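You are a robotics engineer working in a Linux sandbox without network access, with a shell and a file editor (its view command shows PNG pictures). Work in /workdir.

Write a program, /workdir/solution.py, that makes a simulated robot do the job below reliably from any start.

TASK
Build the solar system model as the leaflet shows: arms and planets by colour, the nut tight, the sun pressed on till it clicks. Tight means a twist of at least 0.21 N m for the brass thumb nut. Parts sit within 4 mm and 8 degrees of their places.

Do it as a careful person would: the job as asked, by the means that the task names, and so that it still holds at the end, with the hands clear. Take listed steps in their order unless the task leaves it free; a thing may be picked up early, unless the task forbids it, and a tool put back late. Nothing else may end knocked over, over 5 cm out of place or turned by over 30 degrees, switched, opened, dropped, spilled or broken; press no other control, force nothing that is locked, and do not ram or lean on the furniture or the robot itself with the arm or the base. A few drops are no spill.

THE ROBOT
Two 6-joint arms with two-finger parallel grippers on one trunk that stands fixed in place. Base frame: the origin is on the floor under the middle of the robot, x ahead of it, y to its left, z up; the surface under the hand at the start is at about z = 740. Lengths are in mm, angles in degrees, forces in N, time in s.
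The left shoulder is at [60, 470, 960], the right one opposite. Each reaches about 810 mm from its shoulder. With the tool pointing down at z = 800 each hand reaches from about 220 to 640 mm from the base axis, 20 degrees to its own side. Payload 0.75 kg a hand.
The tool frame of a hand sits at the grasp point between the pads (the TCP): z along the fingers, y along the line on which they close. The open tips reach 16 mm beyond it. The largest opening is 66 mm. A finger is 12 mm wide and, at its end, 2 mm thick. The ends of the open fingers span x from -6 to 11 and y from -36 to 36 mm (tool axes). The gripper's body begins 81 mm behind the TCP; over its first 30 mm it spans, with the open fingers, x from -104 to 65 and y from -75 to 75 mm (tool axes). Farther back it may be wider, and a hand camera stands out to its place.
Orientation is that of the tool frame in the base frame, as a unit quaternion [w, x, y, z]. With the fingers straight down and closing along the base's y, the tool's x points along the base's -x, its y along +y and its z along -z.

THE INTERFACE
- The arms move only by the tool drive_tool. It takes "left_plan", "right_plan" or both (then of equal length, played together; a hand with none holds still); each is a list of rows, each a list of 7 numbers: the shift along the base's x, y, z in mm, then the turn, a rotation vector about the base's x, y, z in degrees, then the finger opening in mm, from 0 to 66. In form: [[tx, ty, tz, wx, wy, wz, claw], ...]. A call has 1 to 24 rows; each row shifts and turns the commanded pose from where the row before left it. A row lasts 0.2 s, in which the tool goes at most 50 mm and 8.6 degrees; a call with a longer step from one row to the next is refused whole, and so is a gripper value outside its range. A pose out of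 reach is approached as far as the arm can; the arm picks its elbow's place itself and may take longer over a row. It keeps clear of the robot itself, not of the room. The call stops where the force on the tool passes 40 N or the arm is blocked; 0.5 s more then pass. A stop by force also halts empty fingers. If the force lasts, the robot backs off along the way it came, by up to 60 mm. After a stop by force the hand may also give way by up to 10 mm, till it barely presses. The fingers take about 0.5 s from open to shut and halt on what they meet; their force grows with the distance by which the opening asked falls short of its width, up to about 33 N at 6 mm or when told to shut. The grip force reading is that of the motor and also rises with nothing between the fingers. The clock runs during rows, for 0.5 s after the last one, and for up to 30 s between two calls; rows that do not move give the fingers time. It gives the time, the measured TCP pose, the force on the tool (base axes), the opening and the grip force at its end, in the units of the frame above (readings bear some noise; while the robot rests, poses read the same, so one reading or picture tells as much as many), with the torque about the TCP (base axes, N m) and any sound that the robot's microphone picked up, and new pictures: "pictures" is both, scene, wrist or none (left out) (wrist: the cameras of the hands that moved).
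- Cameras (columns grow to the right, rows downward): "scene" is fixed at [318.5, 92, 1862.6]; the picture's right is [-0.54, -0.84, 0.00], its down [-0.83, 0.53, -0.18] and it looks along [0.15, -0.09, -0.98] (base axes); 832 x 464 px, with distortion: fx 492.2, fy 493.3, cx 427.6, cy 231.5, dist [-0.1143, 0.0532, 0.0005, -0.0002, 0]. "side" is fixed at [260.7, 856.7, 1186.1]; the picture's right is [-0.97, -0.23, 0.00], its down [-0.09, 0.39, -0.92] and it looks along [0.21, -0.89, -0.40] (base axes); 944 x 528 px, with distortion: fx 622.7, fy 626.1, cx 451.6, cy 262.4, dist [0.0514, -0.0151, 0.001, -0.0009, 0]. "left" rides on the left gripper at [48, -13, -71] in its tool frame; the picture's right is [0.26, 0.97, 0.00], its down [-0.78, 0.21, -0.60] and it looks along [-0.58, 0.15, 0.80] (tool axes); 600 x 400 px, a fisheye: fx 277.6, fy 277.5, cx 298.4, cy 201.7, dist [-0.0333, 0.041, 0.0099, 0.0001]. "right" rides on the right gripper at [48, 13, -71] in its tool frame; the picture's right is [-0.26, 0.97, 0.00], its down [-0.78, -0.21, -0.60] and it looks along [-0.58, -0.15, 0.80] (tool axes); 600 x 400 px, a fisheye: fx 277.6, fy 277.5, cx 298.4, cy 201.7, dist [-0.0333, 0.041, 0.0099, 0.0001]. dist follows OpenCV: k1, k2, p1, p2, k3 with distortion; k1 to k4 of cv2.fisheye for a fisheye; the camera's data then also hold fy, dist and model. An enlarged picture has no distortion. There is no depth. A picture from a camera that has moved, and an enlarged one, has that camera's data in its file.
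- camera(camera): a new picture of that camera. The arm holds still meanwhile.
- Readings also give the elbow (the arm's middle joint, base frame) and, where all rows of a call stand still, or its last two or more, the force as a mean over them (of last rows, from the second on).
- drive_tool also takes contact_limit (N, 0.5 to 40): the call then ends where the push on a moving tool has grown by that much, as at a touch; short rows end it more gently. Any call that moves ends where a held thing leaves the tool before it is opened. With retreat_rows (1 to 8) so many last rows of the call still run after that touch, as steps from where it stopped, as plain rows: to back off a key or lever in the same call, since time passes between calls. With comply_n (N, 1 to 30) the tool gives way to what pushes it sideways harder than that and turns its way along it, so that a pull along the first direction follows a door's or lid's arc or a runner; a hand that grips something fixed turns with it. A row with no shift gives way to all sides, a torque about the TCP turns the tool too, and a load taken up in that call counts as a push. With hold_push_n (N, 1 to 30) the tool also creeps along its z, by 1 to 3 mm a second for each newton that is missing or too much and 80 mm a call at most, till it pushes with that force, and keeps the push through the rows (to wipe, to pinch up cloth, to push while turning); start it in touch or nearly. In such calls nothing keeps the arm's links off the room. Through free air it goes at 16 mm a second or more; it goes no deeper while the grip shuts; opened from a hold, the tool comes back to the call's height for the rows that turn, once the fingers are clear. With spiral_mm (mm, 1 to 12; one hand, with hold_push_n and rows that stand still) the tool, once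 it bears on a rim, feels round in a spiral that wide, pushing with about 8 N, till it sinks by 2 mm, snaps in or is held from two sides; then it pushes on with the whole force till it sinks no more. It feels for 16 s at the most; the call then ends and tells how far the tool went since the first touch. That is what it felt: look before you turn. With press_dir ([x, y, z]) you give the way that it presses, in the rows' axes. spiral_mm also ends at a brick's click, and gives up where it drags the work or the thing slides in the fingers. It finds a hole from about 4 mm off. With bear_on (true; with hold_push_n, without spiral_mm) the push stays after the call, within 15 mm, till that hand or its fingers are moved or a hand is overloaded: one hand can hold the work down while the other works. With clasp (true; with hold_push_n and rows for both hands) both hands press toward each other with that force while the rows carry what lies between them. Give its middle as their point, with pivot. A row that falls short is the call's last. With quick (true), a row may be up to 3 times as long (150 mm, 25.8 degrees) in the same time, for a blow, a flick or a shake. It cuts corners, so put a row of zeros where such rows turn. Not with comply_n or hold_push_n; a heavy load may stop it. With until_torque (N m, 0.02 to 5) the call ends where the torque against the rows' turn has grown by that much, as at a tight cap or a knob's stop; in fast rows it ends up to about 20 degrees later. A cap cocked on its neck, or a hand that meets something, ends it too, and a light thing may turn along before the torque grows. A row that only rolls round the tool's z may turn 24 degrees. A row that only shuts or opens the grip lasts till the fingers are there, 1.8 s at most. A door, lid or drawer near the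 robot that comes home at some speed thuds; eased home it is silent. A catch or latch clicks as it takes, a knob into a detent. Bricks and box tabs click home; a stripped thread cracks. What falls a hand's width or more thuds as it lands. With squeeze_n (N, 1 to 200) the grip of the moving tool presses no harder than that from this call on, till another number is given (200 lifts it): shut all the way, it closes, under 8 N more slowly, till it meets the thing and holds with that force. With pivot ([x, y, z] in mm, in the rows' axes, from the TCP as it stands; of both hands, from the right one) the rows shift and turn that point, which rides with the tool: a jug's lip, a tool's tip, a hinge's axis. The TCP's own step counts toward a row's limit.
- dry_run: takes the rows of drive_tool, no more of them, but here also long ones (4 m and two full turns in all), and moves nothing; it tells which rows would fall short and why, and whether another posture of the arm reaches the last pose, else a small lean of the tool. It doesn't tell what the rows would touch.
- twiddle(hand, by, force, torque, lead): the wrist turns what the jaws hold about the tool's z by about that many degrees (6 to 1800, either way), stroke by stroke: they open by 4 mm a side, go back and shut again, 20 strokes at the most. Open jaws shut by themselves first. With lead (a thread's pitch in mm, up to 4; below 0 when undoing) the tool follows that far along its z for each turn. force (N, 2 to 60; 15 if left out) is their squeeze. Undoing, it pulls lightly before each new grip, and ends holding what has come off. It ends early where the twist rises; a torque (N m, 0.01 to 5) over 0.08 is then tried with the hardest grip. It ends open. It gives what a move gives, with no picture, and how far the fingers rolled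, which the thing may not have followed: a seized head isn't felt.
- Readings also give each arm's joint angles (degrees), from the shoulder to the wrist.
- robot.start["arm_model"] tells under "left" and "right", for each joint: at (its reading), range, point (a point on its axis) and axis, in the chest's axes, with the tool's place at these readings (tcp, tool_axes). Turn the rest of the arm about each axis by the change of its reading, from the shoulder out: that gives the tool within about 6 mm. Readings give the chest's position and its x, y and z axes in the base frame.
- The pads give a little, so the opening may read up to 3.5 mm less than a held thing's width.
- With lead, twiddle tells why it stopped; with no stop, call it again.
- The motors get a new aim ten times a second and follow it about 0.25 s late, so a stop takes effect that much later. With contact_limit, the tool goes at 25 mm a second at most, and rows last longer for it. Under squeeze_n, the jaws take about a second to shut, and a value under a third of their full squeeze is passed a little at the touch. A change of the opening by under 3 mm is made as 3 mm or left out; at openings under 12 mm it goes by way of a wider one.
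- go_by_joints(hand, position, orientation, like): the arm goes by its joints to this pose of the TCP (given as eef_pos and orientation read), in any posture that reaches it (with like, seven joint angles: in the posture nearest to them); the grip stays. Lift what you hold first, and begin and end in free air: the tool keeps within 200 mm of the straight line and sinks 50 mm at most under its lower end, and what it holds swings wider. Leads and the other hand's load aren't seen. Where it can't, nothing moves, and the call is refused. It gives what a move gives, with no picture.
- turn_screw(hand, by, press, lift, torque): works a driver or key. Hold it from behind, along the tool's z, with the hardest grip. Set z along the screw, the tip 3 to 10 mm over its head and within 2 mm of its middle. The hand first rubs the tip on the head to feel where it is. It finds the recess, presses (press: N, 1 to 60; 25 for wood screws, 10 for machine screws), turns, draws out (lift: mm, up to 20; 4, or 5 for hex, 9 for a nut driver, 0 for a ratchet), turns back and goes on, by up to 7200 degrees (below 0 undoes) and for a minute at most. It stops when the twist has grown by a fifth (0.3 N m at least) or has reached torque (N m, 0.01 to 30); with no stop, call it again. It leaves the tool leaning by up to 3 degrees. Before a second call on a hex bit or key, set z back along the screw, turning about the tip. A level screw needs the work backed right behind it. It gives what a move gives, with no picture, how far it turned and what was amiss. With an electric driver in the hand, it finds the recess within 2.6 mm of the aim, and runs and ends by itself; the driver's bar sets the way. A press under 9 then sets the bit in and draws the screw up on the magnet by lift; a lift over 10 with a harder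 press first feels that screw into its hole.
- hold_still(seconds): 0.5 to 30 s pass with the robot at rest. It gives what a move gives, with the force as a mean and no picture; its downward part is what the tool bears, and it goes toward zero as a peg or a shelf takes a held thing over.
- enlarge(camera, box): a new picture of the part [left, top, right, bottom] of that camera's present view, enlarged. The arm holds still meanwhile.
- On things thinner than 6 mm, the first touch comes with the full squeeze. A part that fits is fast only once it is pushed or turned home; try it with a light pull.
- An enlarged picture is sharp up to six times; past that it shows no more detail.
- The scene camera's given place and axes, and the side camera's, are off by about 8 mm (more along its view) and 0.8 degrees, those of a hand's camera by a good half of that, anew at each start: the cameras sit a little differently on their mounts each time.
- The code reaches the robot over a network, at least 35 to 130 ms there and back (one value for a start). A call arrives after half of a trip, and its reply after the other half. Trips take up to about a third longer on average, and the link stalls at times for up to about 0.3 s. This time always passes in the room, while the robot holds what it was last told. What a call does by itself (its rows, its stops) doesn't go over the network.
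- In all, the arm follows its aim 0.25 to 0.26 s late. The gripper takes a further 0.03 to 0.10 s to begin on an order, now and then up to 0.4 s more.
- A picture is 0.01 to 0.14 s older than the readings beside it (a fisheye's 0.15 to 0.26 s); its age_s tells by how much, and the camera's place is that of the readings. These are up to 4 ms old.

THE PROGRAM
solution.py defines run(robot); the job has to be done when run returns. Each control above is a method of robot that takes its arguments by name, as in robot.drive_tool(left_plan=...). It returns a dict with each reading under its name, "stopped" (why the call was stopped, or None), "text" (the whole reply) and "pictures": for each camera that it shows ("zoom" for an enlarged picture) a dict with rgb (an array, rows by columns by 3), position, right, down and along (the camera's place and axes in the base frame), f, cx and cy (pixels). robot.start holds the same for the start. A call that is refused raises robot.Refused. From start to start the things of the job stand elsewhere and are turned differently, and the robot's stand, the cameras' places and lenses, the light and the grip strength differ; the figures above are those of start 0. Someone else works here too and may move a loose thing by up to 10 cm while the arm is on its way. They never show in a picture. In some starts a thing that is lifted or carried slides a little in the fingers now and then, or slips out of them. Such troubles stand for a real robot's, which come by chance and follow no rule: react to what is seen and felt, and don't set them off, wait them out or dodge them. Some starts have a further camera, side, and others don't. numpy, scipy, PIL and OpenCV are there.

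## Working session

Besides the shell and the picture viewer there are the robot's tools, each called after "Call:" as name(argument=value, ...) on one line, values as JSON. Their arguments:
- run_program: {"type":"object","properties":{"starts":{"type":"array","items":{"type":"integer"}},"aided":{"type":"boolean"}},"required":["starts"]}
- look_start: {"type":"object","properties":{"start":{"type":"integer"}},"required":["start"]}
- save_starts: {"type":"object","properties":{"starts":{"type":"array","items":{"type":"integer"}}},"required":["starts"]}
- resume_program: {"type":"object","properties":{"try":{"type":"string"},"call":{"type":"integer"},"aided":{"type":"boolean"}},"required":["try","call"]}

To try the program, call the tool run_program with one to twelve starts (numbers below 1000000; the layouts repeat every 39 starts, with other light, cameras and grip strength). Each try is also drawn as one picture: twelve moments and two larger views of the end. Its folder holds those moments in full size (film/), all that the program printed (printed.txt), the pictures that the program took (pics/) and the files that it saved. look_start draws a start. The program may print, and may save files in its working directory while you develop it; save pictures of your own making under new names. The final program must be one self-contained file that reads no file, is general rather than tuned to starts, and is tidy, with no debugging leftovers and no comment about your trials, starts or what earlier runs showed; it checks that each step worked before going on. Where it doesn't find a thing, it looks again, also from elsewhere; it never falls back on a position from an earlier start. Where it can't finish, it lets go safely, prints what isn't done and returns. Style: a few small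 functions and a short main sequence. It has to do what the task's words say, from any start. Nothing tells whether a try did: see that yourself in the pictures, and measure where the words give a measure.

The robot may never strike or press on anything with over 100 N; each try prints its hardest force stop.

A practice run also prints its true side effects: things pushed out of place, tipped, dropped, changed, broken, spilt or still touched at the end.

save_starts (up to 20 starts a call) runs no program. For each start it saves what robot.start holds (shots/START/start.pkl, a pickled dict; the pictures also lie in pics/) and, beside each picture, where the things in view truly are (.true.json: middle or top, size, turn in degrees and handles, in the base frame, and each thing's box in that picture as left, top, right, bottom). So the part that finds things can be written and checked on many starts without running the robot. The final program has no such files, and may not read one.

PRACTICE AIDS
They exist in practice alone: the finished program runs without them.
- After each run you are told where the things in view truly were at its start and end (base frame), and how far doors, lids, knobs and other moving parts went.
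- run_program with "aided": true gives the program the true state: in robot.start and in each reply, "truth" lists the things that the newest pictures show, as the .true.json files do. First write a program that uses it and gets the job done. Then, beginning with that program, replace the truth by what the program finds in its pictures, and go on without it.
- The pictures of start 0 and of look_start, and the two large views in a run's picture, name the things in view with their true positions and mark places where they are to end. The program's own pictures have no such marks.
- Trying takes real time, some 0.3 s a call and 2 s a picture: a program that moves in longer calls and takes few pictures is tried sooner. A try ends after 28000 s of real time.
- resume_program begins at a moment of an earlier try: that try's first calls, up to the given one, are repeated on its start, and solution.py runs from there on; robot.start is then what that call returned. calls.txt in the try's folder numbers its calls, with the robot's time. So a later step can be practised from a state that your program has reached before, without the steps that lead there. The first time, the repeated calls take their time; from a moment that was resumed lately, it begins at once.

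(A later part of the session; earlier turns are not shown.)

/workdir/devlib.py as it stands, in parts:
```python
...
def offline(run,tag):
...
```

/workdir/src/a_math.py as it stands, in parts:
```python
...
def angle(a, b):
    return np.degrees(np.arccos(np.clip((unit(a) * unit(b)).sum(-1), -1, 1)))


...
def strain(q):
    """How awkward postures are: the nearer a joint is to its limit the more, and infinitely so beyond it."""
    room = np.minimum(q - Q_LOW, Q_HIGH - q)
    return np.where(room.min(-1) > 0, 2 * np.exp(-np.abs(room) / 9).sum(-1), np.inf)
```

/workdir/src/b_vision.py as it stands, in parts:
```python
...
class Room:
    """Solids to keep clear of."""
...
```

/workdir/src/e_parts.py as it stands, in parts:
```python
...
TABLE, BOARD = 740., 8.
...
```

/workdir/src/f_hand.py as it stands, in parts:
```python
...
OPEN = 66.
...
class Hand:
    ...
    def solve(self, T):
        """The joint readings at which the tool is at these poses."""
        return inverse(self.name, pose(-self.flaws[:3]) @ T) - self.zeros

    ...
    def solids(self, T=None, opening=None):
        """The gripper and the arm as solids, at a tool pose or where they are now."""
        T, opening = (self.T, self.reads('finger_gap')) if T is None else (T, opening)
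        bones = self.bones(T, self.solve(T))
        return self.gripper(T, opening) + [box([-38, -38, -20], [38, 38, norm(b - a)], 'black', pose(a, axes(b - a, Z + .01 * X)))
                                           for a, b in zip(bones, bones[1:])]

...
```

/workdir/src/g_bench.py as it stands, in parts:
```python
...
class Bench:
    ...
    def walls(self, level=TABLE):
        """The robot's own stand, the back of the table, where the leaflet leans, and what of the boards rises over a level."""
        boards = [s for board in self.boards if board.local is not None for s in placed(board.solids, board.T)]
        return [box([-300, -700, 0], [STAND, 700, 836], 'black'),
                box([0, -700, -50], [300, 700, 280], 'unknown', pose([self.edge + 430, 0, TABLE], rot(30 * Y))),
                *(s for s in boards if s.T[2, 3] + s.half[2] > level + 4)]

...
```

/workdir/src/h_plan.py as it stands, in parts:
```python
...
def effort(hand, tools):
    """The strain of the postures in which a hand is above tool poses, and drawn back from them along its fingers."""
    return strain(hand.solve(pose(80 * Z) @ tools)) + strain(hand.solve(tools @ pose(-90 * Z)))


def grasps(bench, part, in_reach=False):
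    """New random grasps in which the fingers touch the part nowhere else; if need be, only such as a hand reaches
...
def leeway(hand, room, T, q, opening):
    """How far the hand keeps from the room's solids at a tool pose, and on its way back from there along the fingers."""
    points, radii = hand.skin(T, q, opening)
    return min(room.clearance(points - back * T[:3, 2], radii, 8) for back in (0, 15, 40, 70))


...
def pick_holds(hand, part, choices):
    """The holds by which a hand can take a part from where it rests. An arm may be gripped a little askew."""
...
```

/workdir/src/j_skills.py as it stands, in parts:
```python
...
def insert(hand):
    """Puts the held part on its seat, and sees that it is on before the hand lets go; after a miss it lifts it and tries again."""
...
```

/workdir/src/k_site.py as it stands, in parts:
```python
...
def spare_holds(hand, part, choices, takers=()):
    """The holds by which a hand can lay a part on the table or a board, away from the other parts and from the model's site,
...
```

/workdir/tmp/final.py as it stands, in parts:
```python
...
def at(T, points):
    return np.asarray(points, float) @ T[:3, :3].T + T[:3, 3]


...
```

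```bash
cd /workdir && cat src/l_*.py src/m_*.py dev.py
```

```text
# ---------------------------------------------------------------- the nut and the sun
TIGHT = .26  # N m at the wrist: the twist asked for, and a margin for the friction of the joint and the noise of its reading
STROKES = [(first, length) for length in (275, 190, 110) for first in range(-145, 140 - length, 42)]  # the wrist's rolls, in degrees


def steadying_hold(hand, avoid):
    """The hold at an arm of the model, as far out as can be, by which a hand keeps the base from turning."""
    bench, found = hand.bench, []
    turns = [rot(lean * Y) @ facing(yaw) for lean in range(-24, 80, 6) for yaw in (0, 180)]
    for arm in bench.arms():
        points = [arm.tip - [back, 0, BAR / 2] for back in (1, 12, 35) if arm.tip[0] - back > 28]
        choices = [Grasp(pose(point - R @ [2, 0, 11], R), point, 12, 300 / (SOCKET_RING + point[0])) for point in points for R in turns]
        found += holds(hand, choices, arm.T[None], 0., Room(bench.solids(arm) + bench.walls() + bench.snags + avoid), (8, 5), lambda grasp: TABLE + 15)
    return cheapest(found)


def swept(hand, T, first, length):
    """Solids that cover a hand at the nut while its wrist rolls through a stroke."""
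    rolls = np.arange(first - 10, first + length + 25, 25) - hand.side * hand.solve(T)[5]
    bracket = box([-119, -38, -153], [-42, 38, -81], 'black')
    body = [rod(95, -225, -60, 'black'), rod(65, -60, 16, 'black'), *(bracket.moved(turn(roll * Z)) for roll in rolls)]
    return hand.solids(T, OPEN)[-2:] + placed(body, T)


def nut_holds(bench):
    """One hand's hold round the nut, the other hand's hold that steadies the base, and the stroke that the two leave free."""
    nut, best, least = bench.parts['nut'], None, np.inf
    for hand in bench.hands:
        hold = hold_from_above(hand, nut, (9 + nut.offset(nut.goal)[2]) * Z, 3 * Z, 46, 0)
        for first, length in STROKES:
            if hold.cost + 700 / length + 4 < least:
                steady = steadying_hold(hand.other, swept(hand, hold.T @ hold.grasp.G, first, length))
                cost = hold.cost + 700 / length + min(steady.cost, 30)
                best, least = ((hold, steady, (first, length)), cost) if cost < least else (best, least)
    if best is None:
        raise Trouble('no hand gets at the nut')
    note('nut holds', least, brief(best[0]), brief(best[1]), best[2])
    return best


def wind_back(hand, nut, first):
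    """Opens the fingers round the nut and rolls them back to where a stroke begins."""
    middle = at(nut.goal, 18.5 * Z)
    hand.set_opening(52)
    hand.line_to(pose(middle, hand.T[:3, :3]), within=5, tries=2, point=0 * Z, mm=8)
    hand.roll(first - hand.side * hand.joints()[5], 23)
    hand.line_to(pose(middle, axes(-Z, hand.T[:3, 0])), within=1.5, tries=4, point=0 * Z, mm=8)


def grip(hand, least, most, what):
    """Shuts the fingers on something whose width lies between two values."""
    hand.set_opening(0)
    note('grip', what, hand.T[:3, 3] - hand.bench.parts['nut'].goal[:3, 3], angle(hand.T[:3, 2], -Z), hand.reads('finger_gap'))
    if not least < hand.reads('finger_gap') < most:
        raise Trouble(f'the {hand.name} hand missed the {what}')


def pull_tight(hand):
    """Turns the nut by small steps until the pads slip on it, which shows as the hand wandering off. Returns the greatest twist."""
    start, twists = hand.T[:2, 3], [0.]
    while len(twists) < 10 and norm(hand.T[:2, 3] - start) < 3:
        hand.roll(2, 1.5, rest=2)
        twists.append(hand.twist())
        note('twist', hand.twist(), hand.joints()[5], hand.reads('finger_gap'), hand.T[:2, 3] - start)
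    hand.roll(-2, 1.5)
    return max(twists)


def screw_down(hand, nut, first, length):
    """Runs the nut down its thread, stroke by stroke, and pulls it as tight as the grip allows."""
    twists = []
    for _ in range(12 + 4500 // length):
        wind_back(hand, nut, first)
        grip(hand, 25, 32, 'nut')
        if twists and twists[-1] > TIGHT / 2:
            twists.append(pull_tight(hand))
        else:
            twists = [TIGHT] * bool(hand.roll(length, 6, until_torque=.12)['stopped'])
        note('stroke', hand.joints()[5], hand.twist(), hand.T[:3, 3] - nut.goal[:3, 3], angle(hand.T[:3, 2], -Z), hand.reads('finger_gap'))
        if len(twists) > 3 and max(twists[1:]) > TIGHT:
            return
    raise Trouble('the nut does not get tight')


def tighten(bench):
    """Tightens the nut, with the other hand holding the base if it can, and sees that the nut is down on the disc."""
    nut = bench.parts['nut']
    hold, steady, (first, length) = nut_holds(bench)
    park(steady.hand)
    approach(hold)
    wind_back(hold.hand, nut, first)
    helpers = [steady] * (steady.T is not None)
    for each in helpers:
        approach(each)
        grip(each.hand, 8, 15, 'arm')
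    screw_down(hold.hand, nut, first, length)
    for each in [hold] + helpers:
        each.hand.set_opening(each.opening)
    for each in helpers + [hold]:
        withdraw(each.hand)
    park(steady.hand)
    if seen_rise(bench, nut) > 2:
        raise Trouble('the nut has stuck above the disc')
    nut.fast = True


def seen_rise(bench, part):
    """How high over its seat a part that is on the post is seen to stand."""
    locate_base(bench)
    hand, views = bench.free_hand(part.centre), []
    for _ in range(2):
        views.append(look(hand, part, views))
    on, views = sight_support(bench, part, views)
    T, score, _ = sight_seated(views, part, on)
    note('seen rise', part.name, score, gap_between(on @ part.seat, T))
    if score < .08:
        raise Trouble(f'the {part.name} is not to be seen on the post')
    part.put(part.on.T @ inv(on) @ T, part.on)
    return part.rise(part.goal)


def click_sun(bench):
    """Presses the sun until it clicks, unless it did so as it was put on, and sees that it is down all the way."""
    sun = bench.parts['sun']
    clicked, bench.clicked = bench.clicked or press(bench, sun, (8, 14, 20, 26, 30)), False
    if seen_rise(bench, sun) > 2 + 2 * clicked:
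        raise Trouble('the sun does not click home')
    sun.fast = True


# ---------------------------------------------------------------- the job
ORDER = ['mars', 'earth', 'venus', 'mercury', 'neptune', 'uranus', 'saturn', 'jupiter']  # as in the leaflet


def back_off(hand):
    """Gets a hand up and out of whatever it was doing."""
    if hand.held is hand.bench.base:
        let_go(hand, 11)
    if hand.held:
        hand.line_to(above_clutter(hand, hand.T, Z), within=8, tries=2, mm=12)
    elif hand.T[2, 3] < CLUTTER + 100 or hand.other.held:
        hand.set_opening(max(hand.opening, hand.reads('finger_gap') + 14 * (hand.opening == 0)))
        withdraw(hand)


def recover(bench, afresh):
    """Gets the hands clear and makes out where the base is; to begin afresh, a held part is laid down."""
    for hand in sorted(bench.hands, key=lambda hand: bool(hand.held)):
        back_off(hand)
    for hand in bench.hands * 2 * any(hand.held for hand in bench.hands):
        with contextlib.suppress(Trouble):
            park(hand)
    if bench.site is not None:
        locate_base(bench)
    for hand in bench.hands:
        if hand.held and afresh:
            set_down(hand)


def persist(step, bench, *arguments):
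    """Does a step, and after any trouble recovers and tries it again."""
    bench.snags, bench.hands[0].failures, bench.hands[1].failures = [], [], []
    for attempt in range(10):
        try:
            if attempt:
                recover(bench, attempt % 3 == 0)
            return step(bench, *arguments)
        except (Trouble, ValueError, IndexError) as trouble:
            note('TROUBLE', trouble)
            reason = trouble
            for hand in bench.hands:
                hand.failures.append(hand.T)
    raise Hopeless(reason)


def survey(bench):
    """Calibrates both hands on the base, which must not move meanwhile, and picks out all parts from above."""
    base_from_above(bench)
    before = bench.base.T
    for hand in bench.hands:
        calibrate(hand)
        park(hand)
    views = base_from_above(bench)
    if norm(gap_between(before, bench.base.T)) > 3:
        raise Trouble('the base was moved during the calibration')
    map_table(bench, views[0])
    for _ in range(2):
        pick_out(bench, [part for part in bench.parts.values() if part.local is None], views)
    save(bench, 'survey')


def take_stock(bench):
    """Looks closely at the boards and at all parts, and chooses where to build the model."""
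    for board in bench.boards:
        persist(locate_board, bench, board)
    for part in sorted(bench.loose(), key=lambda part: part.centre[1]) + [part for part in bench.parts.values() if part.local is None]:
        persist(locate, bench, part)
    save(bench, 'located')
    bench.site = choose_site(bench)


def make_room(bench):
    """Moves the loose parts out of the model's way, and the base to its site if it is not there."""
    for attempt in range(4):
        for part in in_the_way(bench):
            persist(clear_away, bench, part)
        if norm(bench.base.T[:3, 3] - bench.site) < 32 or attempt == 3:
            break
        persist(drag_base, bench)


def put_on(bench, names):
    """Puts these parts on the model in their order, and again any that is then not seen in its place."""
    parts = [bench.parts[name] for name in names]
    for _ in range(3):
        missing = [part for part in parts if not part.seated]
        for part in missing:
            if part.kind == 'arm':
                make_room(bench)
            persist(install, bench, part)
            save(bench, part.name)
        if missing and len(parts) > 2:
            persist(look_over, bench, parts)
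    for part in parts:
        if not part.seated:
            persist(install, bench, part)


def line_up(bench):
    """Straightens the arms that have been pushed askew, and sees that all is still in its place."""
    names = ORDER + ['ring']
    for _ in range(6):
        crooked = [arm for arm in bench.arms() if norm(askew(arm)) > 2.5]
        for arm in crooked:
            persist(straighten, bench, arm)
        if crooked:
            persist(look_over, bench, [bench.parts[name] for name in names])
            put_on(bench, names)
    for arm in [arm for arm in bench.arms() if norm(askew(arm)) > 4]:
        raise Hopeless(f'the {arm.name} stays askew')


def clear_hands(bench):
    """Lays down whatever the hands still hold, and takes them away."""
    for step in (back_off, set_down, set_down, park):
        for hand in bench.hands:
            if hand.held or step is not set_down:
                with contextlib.suppress(Trouble):
                    step(hand)


def build(bench):
    persist(survey, bench)
    take_stock(bench)
    put_on(bench, [name + ' arm' for name in ORDER])
    put_on(bench, ['clamp disc', 'nut'])
    persist(tighten, bench)
    put_on(bench, ['sun'])
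    persist(click_sun, bench)
    put_on(bench, ORDER + ['ring'])
    line_up(bench)


def run(robot):
    bench = Bench(robot)
    try:
        build(bench)
        print('The model is built.')
    except Hopeless as reason:
        print(f'The model is not finished, because {reason}.')
        print('Not fitted:', ', '.join(part.name for part in bench.parts.values() if part.on and not part.seated) or 'nothing')
        print('Not made fast:', ', '.join(part.name for part in bench.parts.values() if not part.fast) or 'nothing')
    clear_hands(bench)


# ---------------------------------------------------------------- dev
import sys, pickle, time, os, traceback
np.set_printoptions(precision=1,suppress=True,linewidth=200)
LOG=None; BENCH=None; T0=time.time(); NV=[0]; LIMIT=[40]
def fmt(x):
    if isinstance(x,(float,np.floating)): return '%.2f'%x
    return str(x)
CAP=[1e9]
def note(*a):
    global LOG
    if a[0]=='STATE' and time.time()-T0>CAP[0]: raise Hopeless('dev time')
    LOG=LOG or open('log.txt','w',buffering=1)
    if a[0]=='TROUBLE':
        LIMIT[0]-=1
        if not isinstance(a[1],Trouble): a=(*a,traceback.format_exc()[-700:])
        if LIMIT[0]<0: LOG.write(f'{a}\n'); raise Hopeless('dev limit')
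    LOG.write('[%d c%d t%.0f] '%(time.time()-T0,getattr(BENCH,'calls',0),BENCH.readings['time'] if BENCH else 0)+' '.join(map(fmt,a))+'\n')
def brief(x): return f"({x.hand.name} c{x.cost:.1f} p{x.grasp.point.round()} w{x.grasp.width} z{x.grasp.G[:3,2].round(1)} lean{-1 if x.T is None else int(angle((x.T @ x.grasp.G)[:3, 2], -Z))} o{x.opening})"
_call=Bench.call
def call(self,control,**k):
    self.calls=getattr(self,'calls',0)+1
    r=_call(self,control,**k); t=r.get('text','')
    odd=[l for l in t.split('\n') if l and not l.startswith(('time','left','right','chest','stops so far'))]
    if control not in('enlarge','camera') and (r.get('stopped') or odd): note('REPLY',control,r.get('stopped'),' | '.join(odd)[:330])
    return r
Bench.call=call
_swing=Hand.swing
def swing(self,stations,mm=40.,rest=0,**k):
    q0,s0=self.joints(),self.slack.copy(); r=_swing(self,stations,mm,rest,**k)
    if len(stations):
        with open('swings.pkl','ab') as f: pickle.dump((self.name,q0,s0,np.array(stations),self.joints(),mm,rest,self.bench.calls,r['time']),f)
    return r
Hand.swing=swing
_picture=Hand.picture
def keep(v,name='scene'):
    v.n=NV[0]; NV[0]+=1
    d=dict(v.__dict__); d['rgb']=np.clip(v.rgb+.5,0,255).astype(np.uint8); d.pop('cells'); d['hiders']=[s.__dict__ for s in v.hiders]
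    d['parts']={n:p.T for n,p in BENCH.parts.items() if p.local is not None}; d['hand']=name; d['tools']={h.name:h.T for h in BENCH.hands}
    d['rgb']=cv2.imencode('.jpg',d['rgb'][...,::-1],[1,95])[1]; d['carriers']={n:p.carrier.name for n,p in BENCH.parts.items() if p.carrier}
    pickle.dump(d,open(f'v{v.n:03d}.pkl','wb')); note('pic',v.n,d['hand']); return v
def picture(self,*a): return keep(_picture(self,*a),self.name)
Hand.picture=picture
def save(b,tag):
    name=lambda c:None if c is None else c.name
    tag=tag.replace(' ','_')
    pickle.dump(dict(time=b.readings['time'],q=[h.joints() for h in b.hands],slack=[h.slack for h in b.hands],edge=b.edge,boards=[x.local for x in b.boards],places=b.places,rim=b.rim,site=b.site,hands={h.name:(h.flaws,h.cast,h.opening,name(h.held)) for h in b.hands},
        parts={n:(name(p.carrier),p.local,tuple(p.grasp) if getattr(p,'grasp',None) else None) for n,p in b.parts.items()}),open(f'state_{tag}.pkl','wb')); note('STATE',tag)
def restore(b,f):
    d=pickle.load(open(f,'rb')); b.edge=d['edge']; b.places=d.get('places'); b.rim=d.get('rim'); b.site=d.get('site'); al={**b.parts,**{h.name:h for h in b.hands},None:None}
    for x,l in zip(b.boards,d.get('boards',[])): x.local=l
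    for h in b.hands: fl,h.cast,h.opening,held=d['hands'][h.name]; h.set_flaws(fl); h.held=al[held]
    for n,(c,l,g) in d['parts'].items(): p=b.parts[n]; p.carrier,p.local,p.grasp=al[c],l,Grasp(*g) if g else None
def resume(b):
    import glob
    for f in sorted(glob.glob('../*/state_*.pkl'))[::-1]:
        d=pickle.load(open(f,'rb'))
        if abs(d.get('time',-9)-b.readings['time'])<3 and np.abs(np.array(d['q'])-[h.joints() for h in b.hands]).max()<3:
            restore(b,f); note('RESUMED',f)
            for h,s in zip(b.hands,d['slack']): h.slack=s
            return True
_init=Bench.__init__
def init(self,robot):
    global BENCH
    _init(self,robot); BENCH=self
Bench.__init__=init
_run=run
def run(robot):
    global build
    if 'experiment' in globals(): build=experiment
    try: _run(robot)
    except Exception: note(traceback.format_exc()); print("EXC")
    import resource; note('END cpu',time.process_time(),'rss',resource.getrusage(0).ru_maxrss//1000)
```

```bash
cd /workdir && cat > tmp/a1.py <<'EOF'
import sys; sys.path.insert(0,'/workdir')
from devlib import *
import devlib
b=offline('045_start26','nut'); p=b.parts['sun']
print(p.T, b.edge, p.handles)
p.grasps=[]
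ch=grasps(b,p,True); print(len(ch))
for h in b.hands:
    ph=pick_holds(h,p,ch); sh=spare_holds(h,p,ch,b.hands)
    print(h.name,sum(x.cost<np.inf for x in ph),sum(x.cost<np.inf for x in sh))
h=b.hands[1]
skin=at(p.T,p.skin)
rooms={'parts':Room(b.solids(p)),'walls':Room(b.walls(skin[:,2].min()))}
rows=[]
for g in ch[:40]:
    T=p.T@g.G; q=h.solve(T)
    pts,rad=h.skin(T,q,min(g.width+10,OPEN))
    print(int(angle(T[:3,2],-Z)),q.round(),round(float(strain(q)),1),round(float(effort(h,T)),1),round((pts[:,2]-2*np.minimum(rad,10)).min()-TABLE,1),[round(leeway(h,r,T,q,min(g.width+10,OPEN)),1) for r in rooms.values()],g.width)
EOF
./py tmp/a1.py 2>&1 | cut -c1-220; cat src/f_*.py
```

```text
[[  0.93   0.05   0.36 675.38]
 [  0.32   0.36  -0.88 -50.14]
 [ -0.17   0.93   0.32 766.96]
 [  0.     0.     0.     1.  ]] 279.0 [Handle(start=array([0., 0., 0.]), end=array([0., 0., 0.]), width=56.4, closing=array([1. , 1. , 0.1]), lean=0.4, depths=(5, 9), cost=0), Handle(start=array([0., 0., 0.]), end=array(
13
left 0 3
right 0 3
58 [32. 69. 47. 62. 12. 12.] 3.7 3.4 -4.7 [8, np.float64(3.0)] 56.4
57 [  32.   69.   46.   56.   13. -160.] 4.1 3.4 -4.8 [8, np.float64(5.2)] 56.4
63 [  39.   69.   51. -108.   10.   17.] 4.0 3.7 -15.0 [np.float64(-4.6), 8] 56.4
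67 [  39.   69.   54. -134.   13.   32.] 3.5 3.7 -22.8 [np.float64(-4.8), np.float64(4.2)] 56.4
70 [  38.   69.   55. -153.   15. -148.] 3.9 5.5 -24.0 [np.float64(-4.1), np.float64(-2.2)] 56.4
58 [  33.   69.   47.   53.   10. -155.] 4.5 4.0 -5.9 [8, np.float64(5.1)] 56.4
55 [  33.   69.   45.   45.   14. -151.] 3.6 3.8 -3.9 [8, np.float64(6.9)] 56.4
56 [  32.   69.   46.   51.   14. -159.] 3.9 3.5 -4.2 [8, np.float64(5.1)] 56.4
60 [32. 69. 49. 74. 10.  5.] 4.0 3.5 -7.0 [8, np.float64(0.2)] 56.4
64 [  39.   69.   52. -111.   11.   11.] 3.8 3.6 -16.6 [np.float64(-4.4), 8] 56.4
57 [32. 69. 46. 53. 13. 14.] 3.6 3.4 -4.2 [8, np.float64(5.3)] 56.4
56 [ 38.  69.  46. -49.  12. 130.] 3.8 5.0 -5.1 [np.float64(5.1), 8] 56.4
57 [  33.   69.   46.   53.   13. -155.] 3.8 3.6 -4.3 [8, np.float64(6.2)] 56.4


# ---------------------------------------------------------------- the hands
OPEN = 66.
STILL = np.zeros(6)
MOUNT = {hand: pose([48, 12.8 * s, -70.9], axes([-.58, -.155 * s, .8], [-.259 * s, .966, 0])) for hand, s in SIDE.items()}
FLAW_SPREAD = np.array([[20, 20, 3, .4, .4, 4], [1.5, 1.5, 1.5, .3, 3, .3], [1.5, 1.5, 1.5, .3, 3, .3], [1.5, 1.5, 1.5, .3, .3, 4],
                        [.7, .7, .7, .2, 4, .2], [.5, .5, .3, .2, .2, 4], [8, 8, 8, .6, .6, .6]]).ravel()
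BAND = np.array([.23, .8, .36, .17, .38, .18])  # degrees by which friction lets each joint trail its aim
TREMOR = np.array([.05, .15, .2, .12, .22, .15])  # degrees by which each joint misses when it moves
STIFFNESS = np.array([43, 265, 227, 10.4, 37, 10.4])  # N m per radian
SUBSETS = np.array([[i >> j & 1 for j in range(6)] for i in range(1, 64)], bool)
FINGER = np.array([(-73, -25, 19, 5, 28), (-48, -33, 27, 4, 28), (16, -2.5, 8, 0, 2)])  # z, x from and to, y from and to


def finger_points(levels, across):
    """Points round the outline of one shut finger at each level along it."""
    ends = [[np.interp(z, FINGER[:, 0], column) for column in FINGER.T] for z in levels]
    return np.array([(x, y, z) for z, x0, x1, y0, y1 in ends for x in np.linspace(x0, x1, across) for y in (y0, y1)])


def body_solids(side):
    """The gripper's rail, its housing, the camera, the bracket opposite and the wrist."""
    return [box([-22, -75, -98], [24, 75, -73], 'black'), box([-42, -22, -135], [30, 22, -87], 'black'),
            box([24, 13 * side - 11, -94], [63, 13 * side + 11, -72], 'black'), box([-104, -23, -138], [-42, 23, -96], 'black'),
            box([-40, -40, -225], [40, 40, -135], 'black')]


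def lattice(solid):
    """Points about 14 mm apart on the faces of a box."""
    grid = np.stack(np.meshgrid(*[np.linspace(-1, 1, int(h / 7) + 2) for h in solid.half]), -1).reshape(-1, 3)
    return at(solid.T, grid[np.abs(grid).max(1) == 1] * solid.half)


class Trouble(Exception):
    """A step did not work as it should."""


class Hopeless(Exception):
    """The job cannot be finished."""


class Hand:
    """One arm with its gripper and camera. Poses are true ones: the readings corrected by the flaws found in calibration."""

    def __init__(self, bench, name):
        self.bench, self.name, self.side = bench, name, SIDE[name]
        self.opening, self.held, self.cast, self.sightings, self.failures = OPEN, None, None, [], []
        self.body, self.slack = body_solids(self.side), np.zeros(6)
        self.fingers = [Hull(finger_points(FINGER[:, 0], 2) * [1, s, 1], 'black') for s in (-1, 1)]
        finger, body = finger_points(24 - np.geomspace(8, 97, 14), 5), np.vstack([lattice(s) for s in self.body])
        self.points = np.vstack([finger, finger * [1, -1, 1], body])
        self.travel = np.repeat([.5 * Y, -.5 * Y, 0 * Y], [len(finger), len(finger), len(body)], 0)
        self.radii = np.r_[np.tile(.04 * (16 - finger[:, 2]), 2), np.full(len(body), 5.), np.full(12, 45.)]
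        self.set_flaws(np.zeros(42))

    def set_flaws(self, flaws):
        self.flaws = flaws
        *self.joint_flaws, camera = (pose(f[:3], rot(f[3:])) for f in flaws.reshape(7, 6))
        self.mount = MOUNT[self.name] @ camera
        self.zeros = flaws[[5, 10, 16, 23, 28, 35]] * [self.side, 1, 1, self.side, 1, self.side]

    @property
    def other(self):
        return next(hand for hand in self.bench.hands if hand is not self)

    def reads(self, what):
        return self.bench.readings[self.name + '_' + what]

    def joints(self):
        return np.delete(self.reads('joint angles'), 2)

    def told(self):
        return pose(self.reads('eef_pos'), Rotation.from_quat(np.roll(self.reads('orientation'), -1)).as_matrix())

    def true_at(self, q):
        return links(self.name, q, self.joint_flaws)[-1]

    def error_at(self, q):
        return self.true_at(q) @ inv(forward(self.name, q))

    @property
    def T(self):
        return self.error_at(self.joints()) @ self.told()

    def solve(self, T):
        """The joint readings at which the tool is at these poses."""
        return inverse(self.name, pose(-self.flaws[:3]) @ T) - self.zeros

    def bones(self, T, q):
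        """The shoulder, the elbow and the wrist."""
        swing, lift = self.side * (q[0] + self.zeros[0]), np.radians(q[1] + self.zeros[1] + ELBOW_SET)
        top = shoulder(self.name) + self.flaws[:3]
        return top, top + UPPER * (np.sin(lift) * heading(swing) + np.cos(lift) * Z), at(T, -HAND * Z)

    def skin(self, T, q, opening):
        """Points and radii of balls that cover the gripper and the arm."""
        top, elbow, wrist = self.bones(T, q)
        arm = [np.linspace(top, elbow, 7)[2:], np.linspace(elbow, wrist, 8)[1:]]
        return np.vstack([at(T, self.points + opening * self.travel), *arm]), self.radii

    def gripper(self, T, opening):
        fingers = [finger.moved(T @ pose(s * opening / 2 * Y)) for finger, s in zip(self.fingers, (-1, 1))]
        return fingers + placed(self.body, T)

    def solids(self, T=None, opening=None):
        """The gripper and the arm as solids, at a tool pose or where they are now."""
        T, opening = (self.T, self.reads('finger_gap')) if T is None else (T, opening)
        bones = self.bones(T, self.solve(T))
        return self.gripper(T, opening) + [box([-38, -38, -20], [38, 38, norm(b - a)], 'black', pose(a, axes(b - a, Z + .01 * X)))
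                                           for a, b in zip(bones, bones[1:])]

    def drive(self, steps, **options):
        rows = [[*map(float, step), float(self.opening)] for step in steps]
        for i in range(0, len(rows), 24):
            reply = self.bench.call('drive_tool', **{self.name + '_plan': rows[i:i + 24]}, **options)
            if reply['stopped']:
                self.slack = np.zeros(6)
                break
        self.check_grip()
        return reply

    def roll(self, degrees, rate, rest=0, **options):
        """Turns the tool about its own axis, clockwise as seen from the wrist, by so many degrees a row."""
        n = int(abs(degrees) / rate) + 1
        self.slack = np.zeros(6)
        return self.drive([np.r_[0, 0, 0, self.told()[:3, 2] * degrees / n]] * n + [STILL] * rest, **options)

    def twist(self):
        """The torque with which the tool turns clockwise."""
        return -self.told()[:3, 2] @ self.reads('ft_torque')

    def check_grip(self):
        part = self.held
        if part and self.reads('finger_gap') < part.grasp.width * .65 - 1.5:
            self.held = None
            part.put(pose((TABLE + 20 - part.centre[2]) * Z) @ part.T)
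            raise Trouble(f'the {part.name} slipped out of the {self.name} hand')

    def set_opening(self, opening, **options):
        self.opening = float(np.clip(opening, 0, OPEN))
        self.drive([STILL] * 3, **options)

    def swing(self, stations, mm=40., rest=0, **options):
        """Moves the aim through these joint readings one after the other, by at most so many mm a row.
        Each joint's friction band is taken up first, so that all joints set off together."""
        start = q = self.joints()
        way, slack = [q], self.slack
        for goal in stations:
            fine = [forward(self.name, x) for x in np.linspace(q, goal, 7)]
            moves = np.array([gap_between(a, b) for a, b in zip(fine, fine[1:])])
            n = int(6 * max(np.linalg.norm(moves[:, :3], axis=1).max() / mm, np.linalg.norm(moves[:, 3:], axis=1).max() / 7.3)) + 1
            way, q = way + list(np.linspace(q, goal, n + 1)[1:]), goal
        trails = BAND * np.sign(np.diff(way, axis=0).round(4))
        aims = [start, start + trails[0] - slack, *(way[1:] + trails - slack)]
        aims = aims[:2] + [x for a, b in zip(aims[1:], aims[2:]) for x in np.linspace(a, b, 2 + self.too_far(a, b))[1:]]
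        tools = [forward(self.name, aim) for aim in aims]
        reply = self.drive([gap_between(a, b) for a, b in zip(tools, tools[1:])] + [STILL] * rest, **options)
        if not reply['stopped']:
            self.slack = np.clip(trails[-1] + (q - self.joints()) * (np.abs(q - start).max() < 6), -BAND, BAND)
        return reply

    def too_far(self, a, b):
        step = gap_between(forward(self.name, a), forward(self.name, b))
        return norm(step[:3]) > 49 or norm(step[3:]) > 8.5

    def jacobian(self, point):
        """How a point that rides with the tool shifts, and how the tool turns, for a degree of each joint."""
        frames = np.array(links(self.name, self.joints(), self.joint_flaws)[:6])
        spins = np.einsum('nij,nj->ni', frames[:, :3, :3], [self.side * Z, Y, Y, self.side * Z, Y, self.side * Z])
        return np.vstack([np.radians(np.cross(spins, point - frames[:, :3, 3])).T, spins.T])

    def miss(self, T, point=12 * Z):
        """How far a point of the tool is from where it is with the tool at T, and how far the tool is turned from there."""
        return gap_between(self.T @ pose(point), T @ pose(point))

    def along(self, way, **options):
        """Moves the tool through true poses."""
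        stations = self.solve(np.array([self.T, *way]))
        spare = np.minimum(stations - Q_LOW, Q_HIGH - stations)
        if (spare[-1] < np.minimum(spare[0], 0) - 3).any():
            raise Trouble(f'a place is out of the {self.name} hand\'s reach')
        return self.swing(stations[1:] - stations[0] + self.joints(), **options)

    def line_to(self, T, within=2., tries=3, point=12 * Z, weights=(1, 1, 1, .7, .7, .7), **options):
        """Goes straight to T, then corrects what is left with those joints whose move gains more than their tremor loses.
        It gives up when something holds the hand back. Returns the weighted miss."""
        for _ in range(tries):
            miss = self.miss(T, point)
            if norm(miss * weights) < within:
                break
            if norm(miss[:3]) > 8 or norm(miss[3:]) > 4:
                step, n = gap_between(self.T, T), int(norm(miss) / 25) + 1
                reply = self.along([nudge(self.T, step * (i + 1) / n) for i in range(n)], **options)
            else:
                J = np.array(weights)[:, None] * self.jacobian(at(self.T, point))
                moves = [subset * np.linalg.lstsq(J * subset, miss * weights, rcond=None)[0] for subset in SUBSETS]
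                best = min(moves, key=lambda move: norm(J @ move - miss * weights) ** 2 + norm(J * TREMOR * (move != 0)) ** 2)
                reply = self.swing([self.joints() + best], **options)
            if reply['stopped'] or 4 < .8 * norm(miss[:3]) < norm(self.miss(T, point)[:3]):
                break
        return norm(self.miss(T, point) * weights)

    def lean(self, force, point=12 * Z, **options):
        """Adds to the aim what makes the soft joints press with this force at a point of the tool."""
        torques = np.degrees(self.jacobian(at(self.T, point))[:3]).T @ force / 1000
        return self.swing([self.joints() + np.degrees(torques / STIFFNESS)], **options)

    def push(self, force, seconds, **options):
        """Goes straight down until it presses with this force."""
        here, below = (forward(self.name, q)[:3, 3] for q in self.solve(np.array([self.T, pose(-15 * Z) @ self.T])))
        self.drive([STILL] * int(5 * seconds), hold_push_n=force, press_dir=unit(below - here).tolist(), **options)
        self.slack = np.zeros(6)

    def picture(self, target, radius):
        """An enlarged view of what lies within a radius of a point."""
        p = at(inv(self.T @ self.mount), target)
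        middle = np.clip(np.array([298, 201]) + 277 * np.radians(angle(p, Z)) * unit(p[:2]), 0, [599, 399])
        half = max(277 * np.arctan(radius / norm(p)), 34)
        frame = np.clip([middle - half, middle + half], 0, [599, 399]).astype(int)
        view = View(self.bench.call('enlarge', camera=self.name, box=frame.ravel().tolist())['pictures']['zoom'], self.cast)
        view.joints = self.joints()
        view.T, view.hiders = self.camera_at(view), self.solids()[:2] + self.other.solids()
        return view

    def camera_at(self, view):
        return self.error_at(view.joints) @ view.told @ inv(MOUNT[self.name]) @ self.mount

    def find_flaws(self):
        """Finds the flaws of the joints and of the camera's mount that explain all sightings of the base."""
        def misfit(flaws):
            self.set_flaws(flaws)
            return np.concatenate([weight @ gap_between(T, self.camera_at(view) @ seen)
                                   for view, seen, T, weight in self.sightings] + [flaws / FLAW_SPREAD])
        flaws = self.flaws
        for i in range(4):
            r = misfit(flaws)
            if i < 2:
                J = np.array([(misfit(flaws + d) - r) / .01 for d in .01 * np.eye(42)]).T
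            w = 1 / (1 + (r / 3) ** 2 * (i > 0))
            flaws = flaws - np.linalg.solve((J.T * w) @ J, (J.T * w) @ r)
        self.set_flaws(flaws)


def facing(yaw, lean=0., way=0.):
    """Tool axes with the fingers down and the camera toward the bearing yaw; the hand leans toward the bearing way."""
    return rot(lean * heading(way + 90)) @ axes(-Z, heading(yaw))


def random_axes(n, lean):
    """Random tool axes with the fingers within so many degrees of straight down."""
    tilts = Rotation.from_rotvec(lean * RANDOM.random((n, 1)) ** .6 * unit(RANDOM.normal(size=(n, 3)) * [1, 1, 0]), degrees=True)
    return tilts.as_matrix() @ axes(-Z, RANDOM.normal(size=(n, 3)))
```

```bash
cd /workdir && cat src/e_*.py src/a_*.py
```

```text
# ---------------------------------------------------------------- the parts
TABLE, BOARD = 740., 8.
HUB_TOP, POST_TOP, SOCKET_RING, BAR, PEG, PIN, BOSS, NUT = 40., 108., 31., 10., 15., 14., 22., 14.
PROUD = {'nut': 7.5, 'sun': 1.}  # how far over their seats these parts stay until they are screwed or pressed down
PLANETS = {  # colour of the arm and of the ball, length of the arm, radius of the ball; in their order round the base
    'mercury': ('grey', 'stone', 53, 9), 'venus': ('white', 'white', 66, 12), 'earth': ('blue', 'blue', 79, 12.5),
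    'mars': ('red', 'rust', 92, 10.5), 'jupiter': ('orange', 'amber', 107, 23), 'saturn': ('yellow', 'gold', 123, 19),
    'uranus': ('teal', 'teal', 139, 16), 'neptune': ('purple', 'purple', 155, 15.5)}

# Where a part can be gripped: between two of its points, so wide, closing along the axes marked, with the fingers leaning
# so freely from its upright, and with that point so far along the fingers (from the deepest hold to the slightest).
Handle = namedtuple('Handle', 'start end width closing lean depths cost')


class Part:
    """A part's shape, the ways in which it may rest and be gripped, its seat in the model and where it is now.
    It goes down on to its seat by its stroke. Its crown is the level and the gap at which fingertips can press on it."""

    def __init__(self, name, kind, solids, handles=(), rests=((0, 0, 0),), on=None, seat=np.eye(4), stroke=0., crown=None):
        self.name, self.kind, self.solids, self.colour = name, kind, solids, solids[0].colour
        self.handles, self.rests, self.on, self.seat = handles, np.array([rot(r) for r in rests]), on, seat
        self.stroke, self.crown, self.proud, self.stemmed = stroke, crown, PROUD.get(kind, 0.), kind in ('ball', 'sun')
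        self.carrier, self.local, self.grasp, self.grasps, self.misses, self.fast = None, None, None, [], [], not self.proud
        self.foot = min(s.T[2, 3] - s.half[2] for s in solids) * Z
        painted = [s for s in solids if s.colour != 'unknown']
        cores = [cloud([s], -2.5, -min(.8, s.half[2] / 2), 50 if s is solids[0] else 12) for s in painted]
        for hole in solids[-1:] * (kind in ('ring', 'nut')):
            cores[0] = cores[0][np.hypot(*cores[0][:, :2].T) > hole.half[0] + 1]
        self.core = np.vstack(cores)
        self.core_paints = np.repeat([PAINT[s.colour] for s in painted], [len(c) for c in cores])
        self.halo, self.skin = cloud(solids, 3, 6, 60), cloud(solids, -.5, 0, 240)
        self.middle, half = solids[0].T[:3, 3], solids[0].half
        self.size = np.linalg.norm(self.skin - self.middle, axis=1).max()
        self.area = 3.5 * half[0] * half[1]
        self.marks = self.middle + np.diag([half[0] * (kind in ('arm', 'base')), 0, 30])
        self.spins = spins(kind)
        self.wobble = np.minimum(250 / np.array([max(half[1:]), max(half[::2]), max(half[:2])]), 15)

    @property
    def T(self):
        return self.carrier.T @ self.local if self.carrier else self.local

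    @property
    def centre(self):
        return at(self.T, self.middle)

    @property
    def goal(self):
        return self.on.T @ self.seat

    @property
    def seated(self):
        return self.carrier is self.on

    @property
    def tip(self):
        """The foot of an arm's pin, in its own frame."""
        return self.solids[2].T[:3, 3] * [1, 1, 0] + BAR * Z

    def turned(self, A, B):
        """By how many degrees two poses of the part differ, in the ways that show."""
        return norm(rotvec(inv(A) @ B)) if self.kind == 'arm' else angle(A[:3, 2], B[:3, 2])

    def offset(self, goal):
        """How far the part's foot is from where it is at the goal."""
        return at(self.T, self.foot) - at(goal, self.foot)

    def rise(self, goal):
        """How high the part stands over its goal; infinitely high if it is not in line with it."""
        offset = self.offset(goal)
        return offset[2] if norm(offset[:2]) < 5.5 and offset[2] > -5 and self.turned(self.T, goal) < 20 else np.inf

    def put(self, T, carrier=None):
        """Notes the part's pose, and the hand or the part that it moves with."""
        self.carrier, self.local = carrier, inv(carrier.T) @ T if carrier else T


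def spins(kind):
    """Turns about a part's middle that leave its main solid as it is."""
    if kind == 'arm':
        return np.array([turn(flip * Z) @ turn(roll * X) for flip in (0, 180) for roll in range(0, 360, 15)])
    if kind in ('ball', 'sun'):
        return np.array([turn(tilt * heading(way)) for tilt in range(0, 180, 12)
                         for way in np.arange(0, 360, 12 / np.sin(np.radians(tilt + .1)))])
    return np.array([turn(way * Z) for way in (range(0, 360, 5) if kind == 'base' else [0])])


def make_base():
    solids = [rod(79.2, 0, 18, 'navy'), rod(46, 18, HUB_TOP, 'wood'), rod(3.8, HUB_TOP, POST_TOP - 1.5, 'unknown')]
    for i, (colour, *_) in enumerate(PLANETS.values()):
        solids += placed([box([-5.28, -5.28, HUB_TOP], [5.28, 5.28, HUB_TOP + .05], 'hole', pose(SOCKET_RING * X)),
                          rod(10.07, 18, 18.05, colour, 61.45)], turn(45 * i * Z))
    return Part('base', 'base', solids, [Handle(64 * Z, 72 * Z, 8, X + Y, .4, (6, 10), 0)])


def make_arm(name, colour, length, base, index):
    solids = [box([-5.8, -5.85, 0], [length - 6.2, 5.85, 9.8], colour), box([-5, -5, -15], [5, 5, 0], colour),
              rod(2.75, 9.8, 23.5, 'brass', length - 12)]
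    near, far = np.array([2, 0, BAR / 2]), np.array([length - 14, 0, BAR / 2])
    handles = [Handle(near, near + 22 * X, 12, Y, .4, (10.5, 14), 0), Handle(near, far, 12, Y, .6, (10.5, 14), .2),
               Handle(near, far, BAR, Z, 1, (10.5, 14), .2), Handle(-9 * Z, -11 * Z, 10, X, 9, (10.5, 14), 1)]
    return Part(name + ' arm', 'arm', solids, handles, [(0, 0, 0), (0, 5, 0), (90, 0, 0), (-90, 0, 0)],
                base, turn(45 * index * Z) @ pose([SOCKET_RING, 0, HUB_TOP]), PEG, (BAR, 2))


def make_ball(name, kind, colour, radius, stem, length, on, foot, stroke, more=()):
    reach = radius + length
    lying = np.degrees(np.arccos(radius / np.hypot(reach, stem)) + np.arctan2(stem, reach))
    solids = [ball(radius - .15, 0, colour), rod(stem, -reach, -.8 * radius, colour), *more]
    handles = [Handle(0 * Z, 0 * Z, 2 * radius, X + Y + (1 if more else .1) * Z, lean, (5, 9), 0) for lean in (.4, .6, 2)]
    handles += [Handle((4 - reach) * Z, (8 - reach) * Z, 2 * stem, X + Y, 9, (9, 13), .5)]
    return Part(name, kind, solids, handles, [(0, 0, 0), (0, 0, 0), (lying, 0, 0), (lying, 0, 0), (115, 0, 0), (160, 0, 0)],
                on, pose(foot + reach * Z), stroke, (.9 * radius, .85 * radius))


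def make_parts():
    base = make_base()
    parts = [base]
    for i, (name, (colour, paint, length, radius)) in enumerate(PLANETS.items()):
        arm = make_arm(name, colour, length, base, i)
        ledge = [rod(21.5, -5, -2, paint)] * (name == 'saturn')
        parts += [arm, make_ball(name, 'ball', paint, radius, 6.3, 15.4, arm, [length - 12, 0, BAR], PIN, ledge)]
    clamp = HUB_TOP + BAR
    parts += [make_ball('sun', 'sun', 'sun', 28.2, 7.9, 12.1, base, (POST_TOP - 12) * Z, 13),
              Part('clamp disc', 'disc', [rod(39.5, 0, 3.5, 'navy'), rod(11, 3.5, BOSS, 'navy'), rod(4.3, BOSS, BOSS + .05, 'unknown')],
                   [Handle(13 * Z, 15 * Z, 22, X + Y, .3, (8, 11), 0)], on=base, seat=pose(clamp * Z), stroke=POST_TOP - clamp, crown=(3.5, 40)),
              Part('nut', 'nut', [rod(14.7, 4, NUT, 'brass'), rod(8.7, 0, 4, 'brass'), rod(4.1, NUT, NUT + .05, 'unknown')],
                   [Handle(9 * Z, 9 * Z, 29.4, X + Y, 0, (9, 10), 0)], on=base, seat=pose((clamp + BOSS) * Z), stroke=POST_TOP - clamp - BOSS),
              Part('ring', 'ring', [rod(29, 0, 4, 'brown'), rod(19.5, 4, 4.05, 'unknown')],
                   [Handle(2 * Z, 2 * Z, 58, X + Y, lean, (depth, 14), 0) for lean, depth in ((.1, 12), (.5, 9))], seat=pose(-2 * Z), stroke=16, crown=(4, 46))]
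    parts = {part.name: part for part in parts}
    parts['ring'].on = parts['saturn']
    return parts


def make_boards():
    """The board on the left, with blocks for the arms, and the one on the right, with pegs for the planets."""
    rows, slab = (120, 40, -40, -120), box([-165, -130, 0], [165, 130, BOARD], 'wood')
    blocks = [box([x - 12.5, y - 5, BOARD], [x + 12.5, y + 5, BOARD + 16], 'wood') for x, ys in zip(rows, (62, 21, 75, 5)) for y in (ys, -115)]
    pegs = [rod(4, BOARD, BOARD + 11, 'wood', x, y) for x, y in [(x, y) for x in rows for y in (85, 0)] + [(-40, -85)]]
    return [Part('board', 'board', [slab, *fittings]) for fittings in (blocks, pegs)]
import contextlib
import copy
from collections import namedtuple
from itertools import product

import cv2
import numpy as np
from scipy.linalg import block_diag
from scipy.ndimage import gaussian_filter
from scipy.spatial import ConvexHull, cKDTree
from scipy.spatial.distance import cdist
from scipy.spatial.transform import Rotation

# ---------------------------------------------------------------- geometry
X, Y, Z = np.eye(3)


def unit(v):
    v = np.asarray(v, float)
    return v / np.maximum(np.linalg.norm(v, axis=-1, keepdims=True), 1e-9)


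def norm(v):
    return float(np.linalg.norm(v))


def rot(v):
    """Rotation matrix of a rotation vector in degrees."""
    return cv2.Rodrigues(np.radians(np.asarray(v, float)))[0]


def rotvec(R):
    return Rotation.from_matrix(R[:3, :3]).as_rotvec(degrees=True)


def pose(p=(0, 0, 0), R=np.eye(3)):
    T = np.eye(4)
    T[:3, :3], T[:3, 3] = R, p
    return T


def poses(p, R):
    """Many poses at once."""
    T = np.tile(np.eye(4), (len(R), 1, 1))
    T[:, :3, :3], T[:, :3, 3] = R, p
    return T


def turn(v):
    return pose(R=rot(v))


def inv(T):
    return pose(-T[:3, :3].T @ T[:3, 3], T[:3, :3].T)


def at(T, points):
    return np.asarray(points, float) @ T[:3, :3].T + T[:3, 3]


def axes(z, x):
    """Right-handed frame with this z axis and its x axis as near to x as can be."""
    z = unit(z)
    y = unit(np.cross(z, x))
    return np.stack(np.broadcast_arrays(np.cross(y, z), y, z), -1)


def heading(degrees):
    return np.array([np.cos(np.radians(degrees)), np.sin(np.radians(degrees)), 0.])


def bearing(v):
    return float(np.degrees(np.arctan2(v[1], v[0])))


def angle(a, b):
    return np.degrees(np.arccos(np.clip((unit(a) * unit(b)).sum(-1), -1, 1)))


def nudge(T, d):
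    """T shifted by d[:3] and turned about its own origin by d[3:], both in the outer frame's axes."""
    return pose(T[:3, 3] + d[:3], rot(d[3:6]) @ T[:3, :3])


def gap_between(A, B):
    """The nudge that takes pose A to pose B."""
    return np.r_[B[:3, 3] - A[:3, 3], rotvec(B[:3, :3] @ A[:3, :3].T)]


# ---------------------------------------------------------------- kinematics
SIDE = {'left': -1, 'right': 1}
UPPER, FORE, HAND, ELBOW_SET = 305.9, 300., 199.6, 11.31
Q_LOW = np.array([-120, -95, 22, -165, 10, -171.])
Q_HIGH = np.array([120, 69.5, 150, 165, 122, 171.])


def shoulder(hand):
    return np.array([60., -470. * SIDE[hand], 960.])


def links(hand, q, flaws=[np.eye(4)] * 6):
    """The frames of the six joints and of the tool; flaws shift and turn each joint out of its place."""
    s, T, frames = SIDE[hand], pose(shoulder(hand)), []
    turns = (s * q[0] * Z, (q[1] + ELBOW_SET) * Y, (q[2] - ELBOW_SET) * Y, s * q[3] * Z, q[4] * Y, s * q[5] * Z)
    for flaw, turned, length in zip(flaws, turns, (0, UPPER, FORE, 0, 0, HAND)):
        frames.append(T @ flaw @ turn(turned))
        T = frames[-1] @ pose(length * Z)
    return frames + [T]


def forward(hand, q):
    return links(hand, q)[-1]


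def inverse(hand, T):
    """Joint angles for tool poses, with the elbow up and the wrist not flipped; the arm is stretched for those out of reach."""
    s = SIDE[hand]
    x, y, z = np.moveaxis(T[..., :3, 3] - HAND * T[..., :3, 2] - shoulder(hand), -1, 0)
    c = np.clip((x * x + y * y + z * z - UPPER ** 2 - FORE ** 2) / (2 * UPPER * FORE), -1, 1)
    swing, bend = np.arctan2(y, x), np.arccos(c)
    lift = np.arctan2(np.hypot(x, y), z) - np.arctan2(FORE * np.sin(bend), UPPER + FORE * c)
    back = Rotation.from_euler('zy', -np.stack([swing, lift + bend], -1).reshape(-1, 2)).as_matrix()
    M = back.reshape(T[..., :3, :3].shape) @ T[..., :3, :3]
    q = [s * swing, lift, bend, s * np.arctan2(M[..., 1, 2], M[..., 0, 2]), np.arccos(np.clip(M[..., 2, 2], -1, 1)),
         s * np.arctan2(M[..., 2, 1], -M[..., 2, 0])]
    return np.degrees(np.stack(q, -1)) + [0, -ELBOW_SET, ELBOW_SET, 0, 0, 0]


def strain(q):
    """How awkward postures are: the nearer a joint is to its limit the more, and infinitely so beyond it."""
    room = np.minimum(q - Q_LOW, Q_HIGH - q)
    return np.where(room.min(-1) > 0, 2 * np.exp(-np.abs(room) / 9).sum(-1), np.inf)
```

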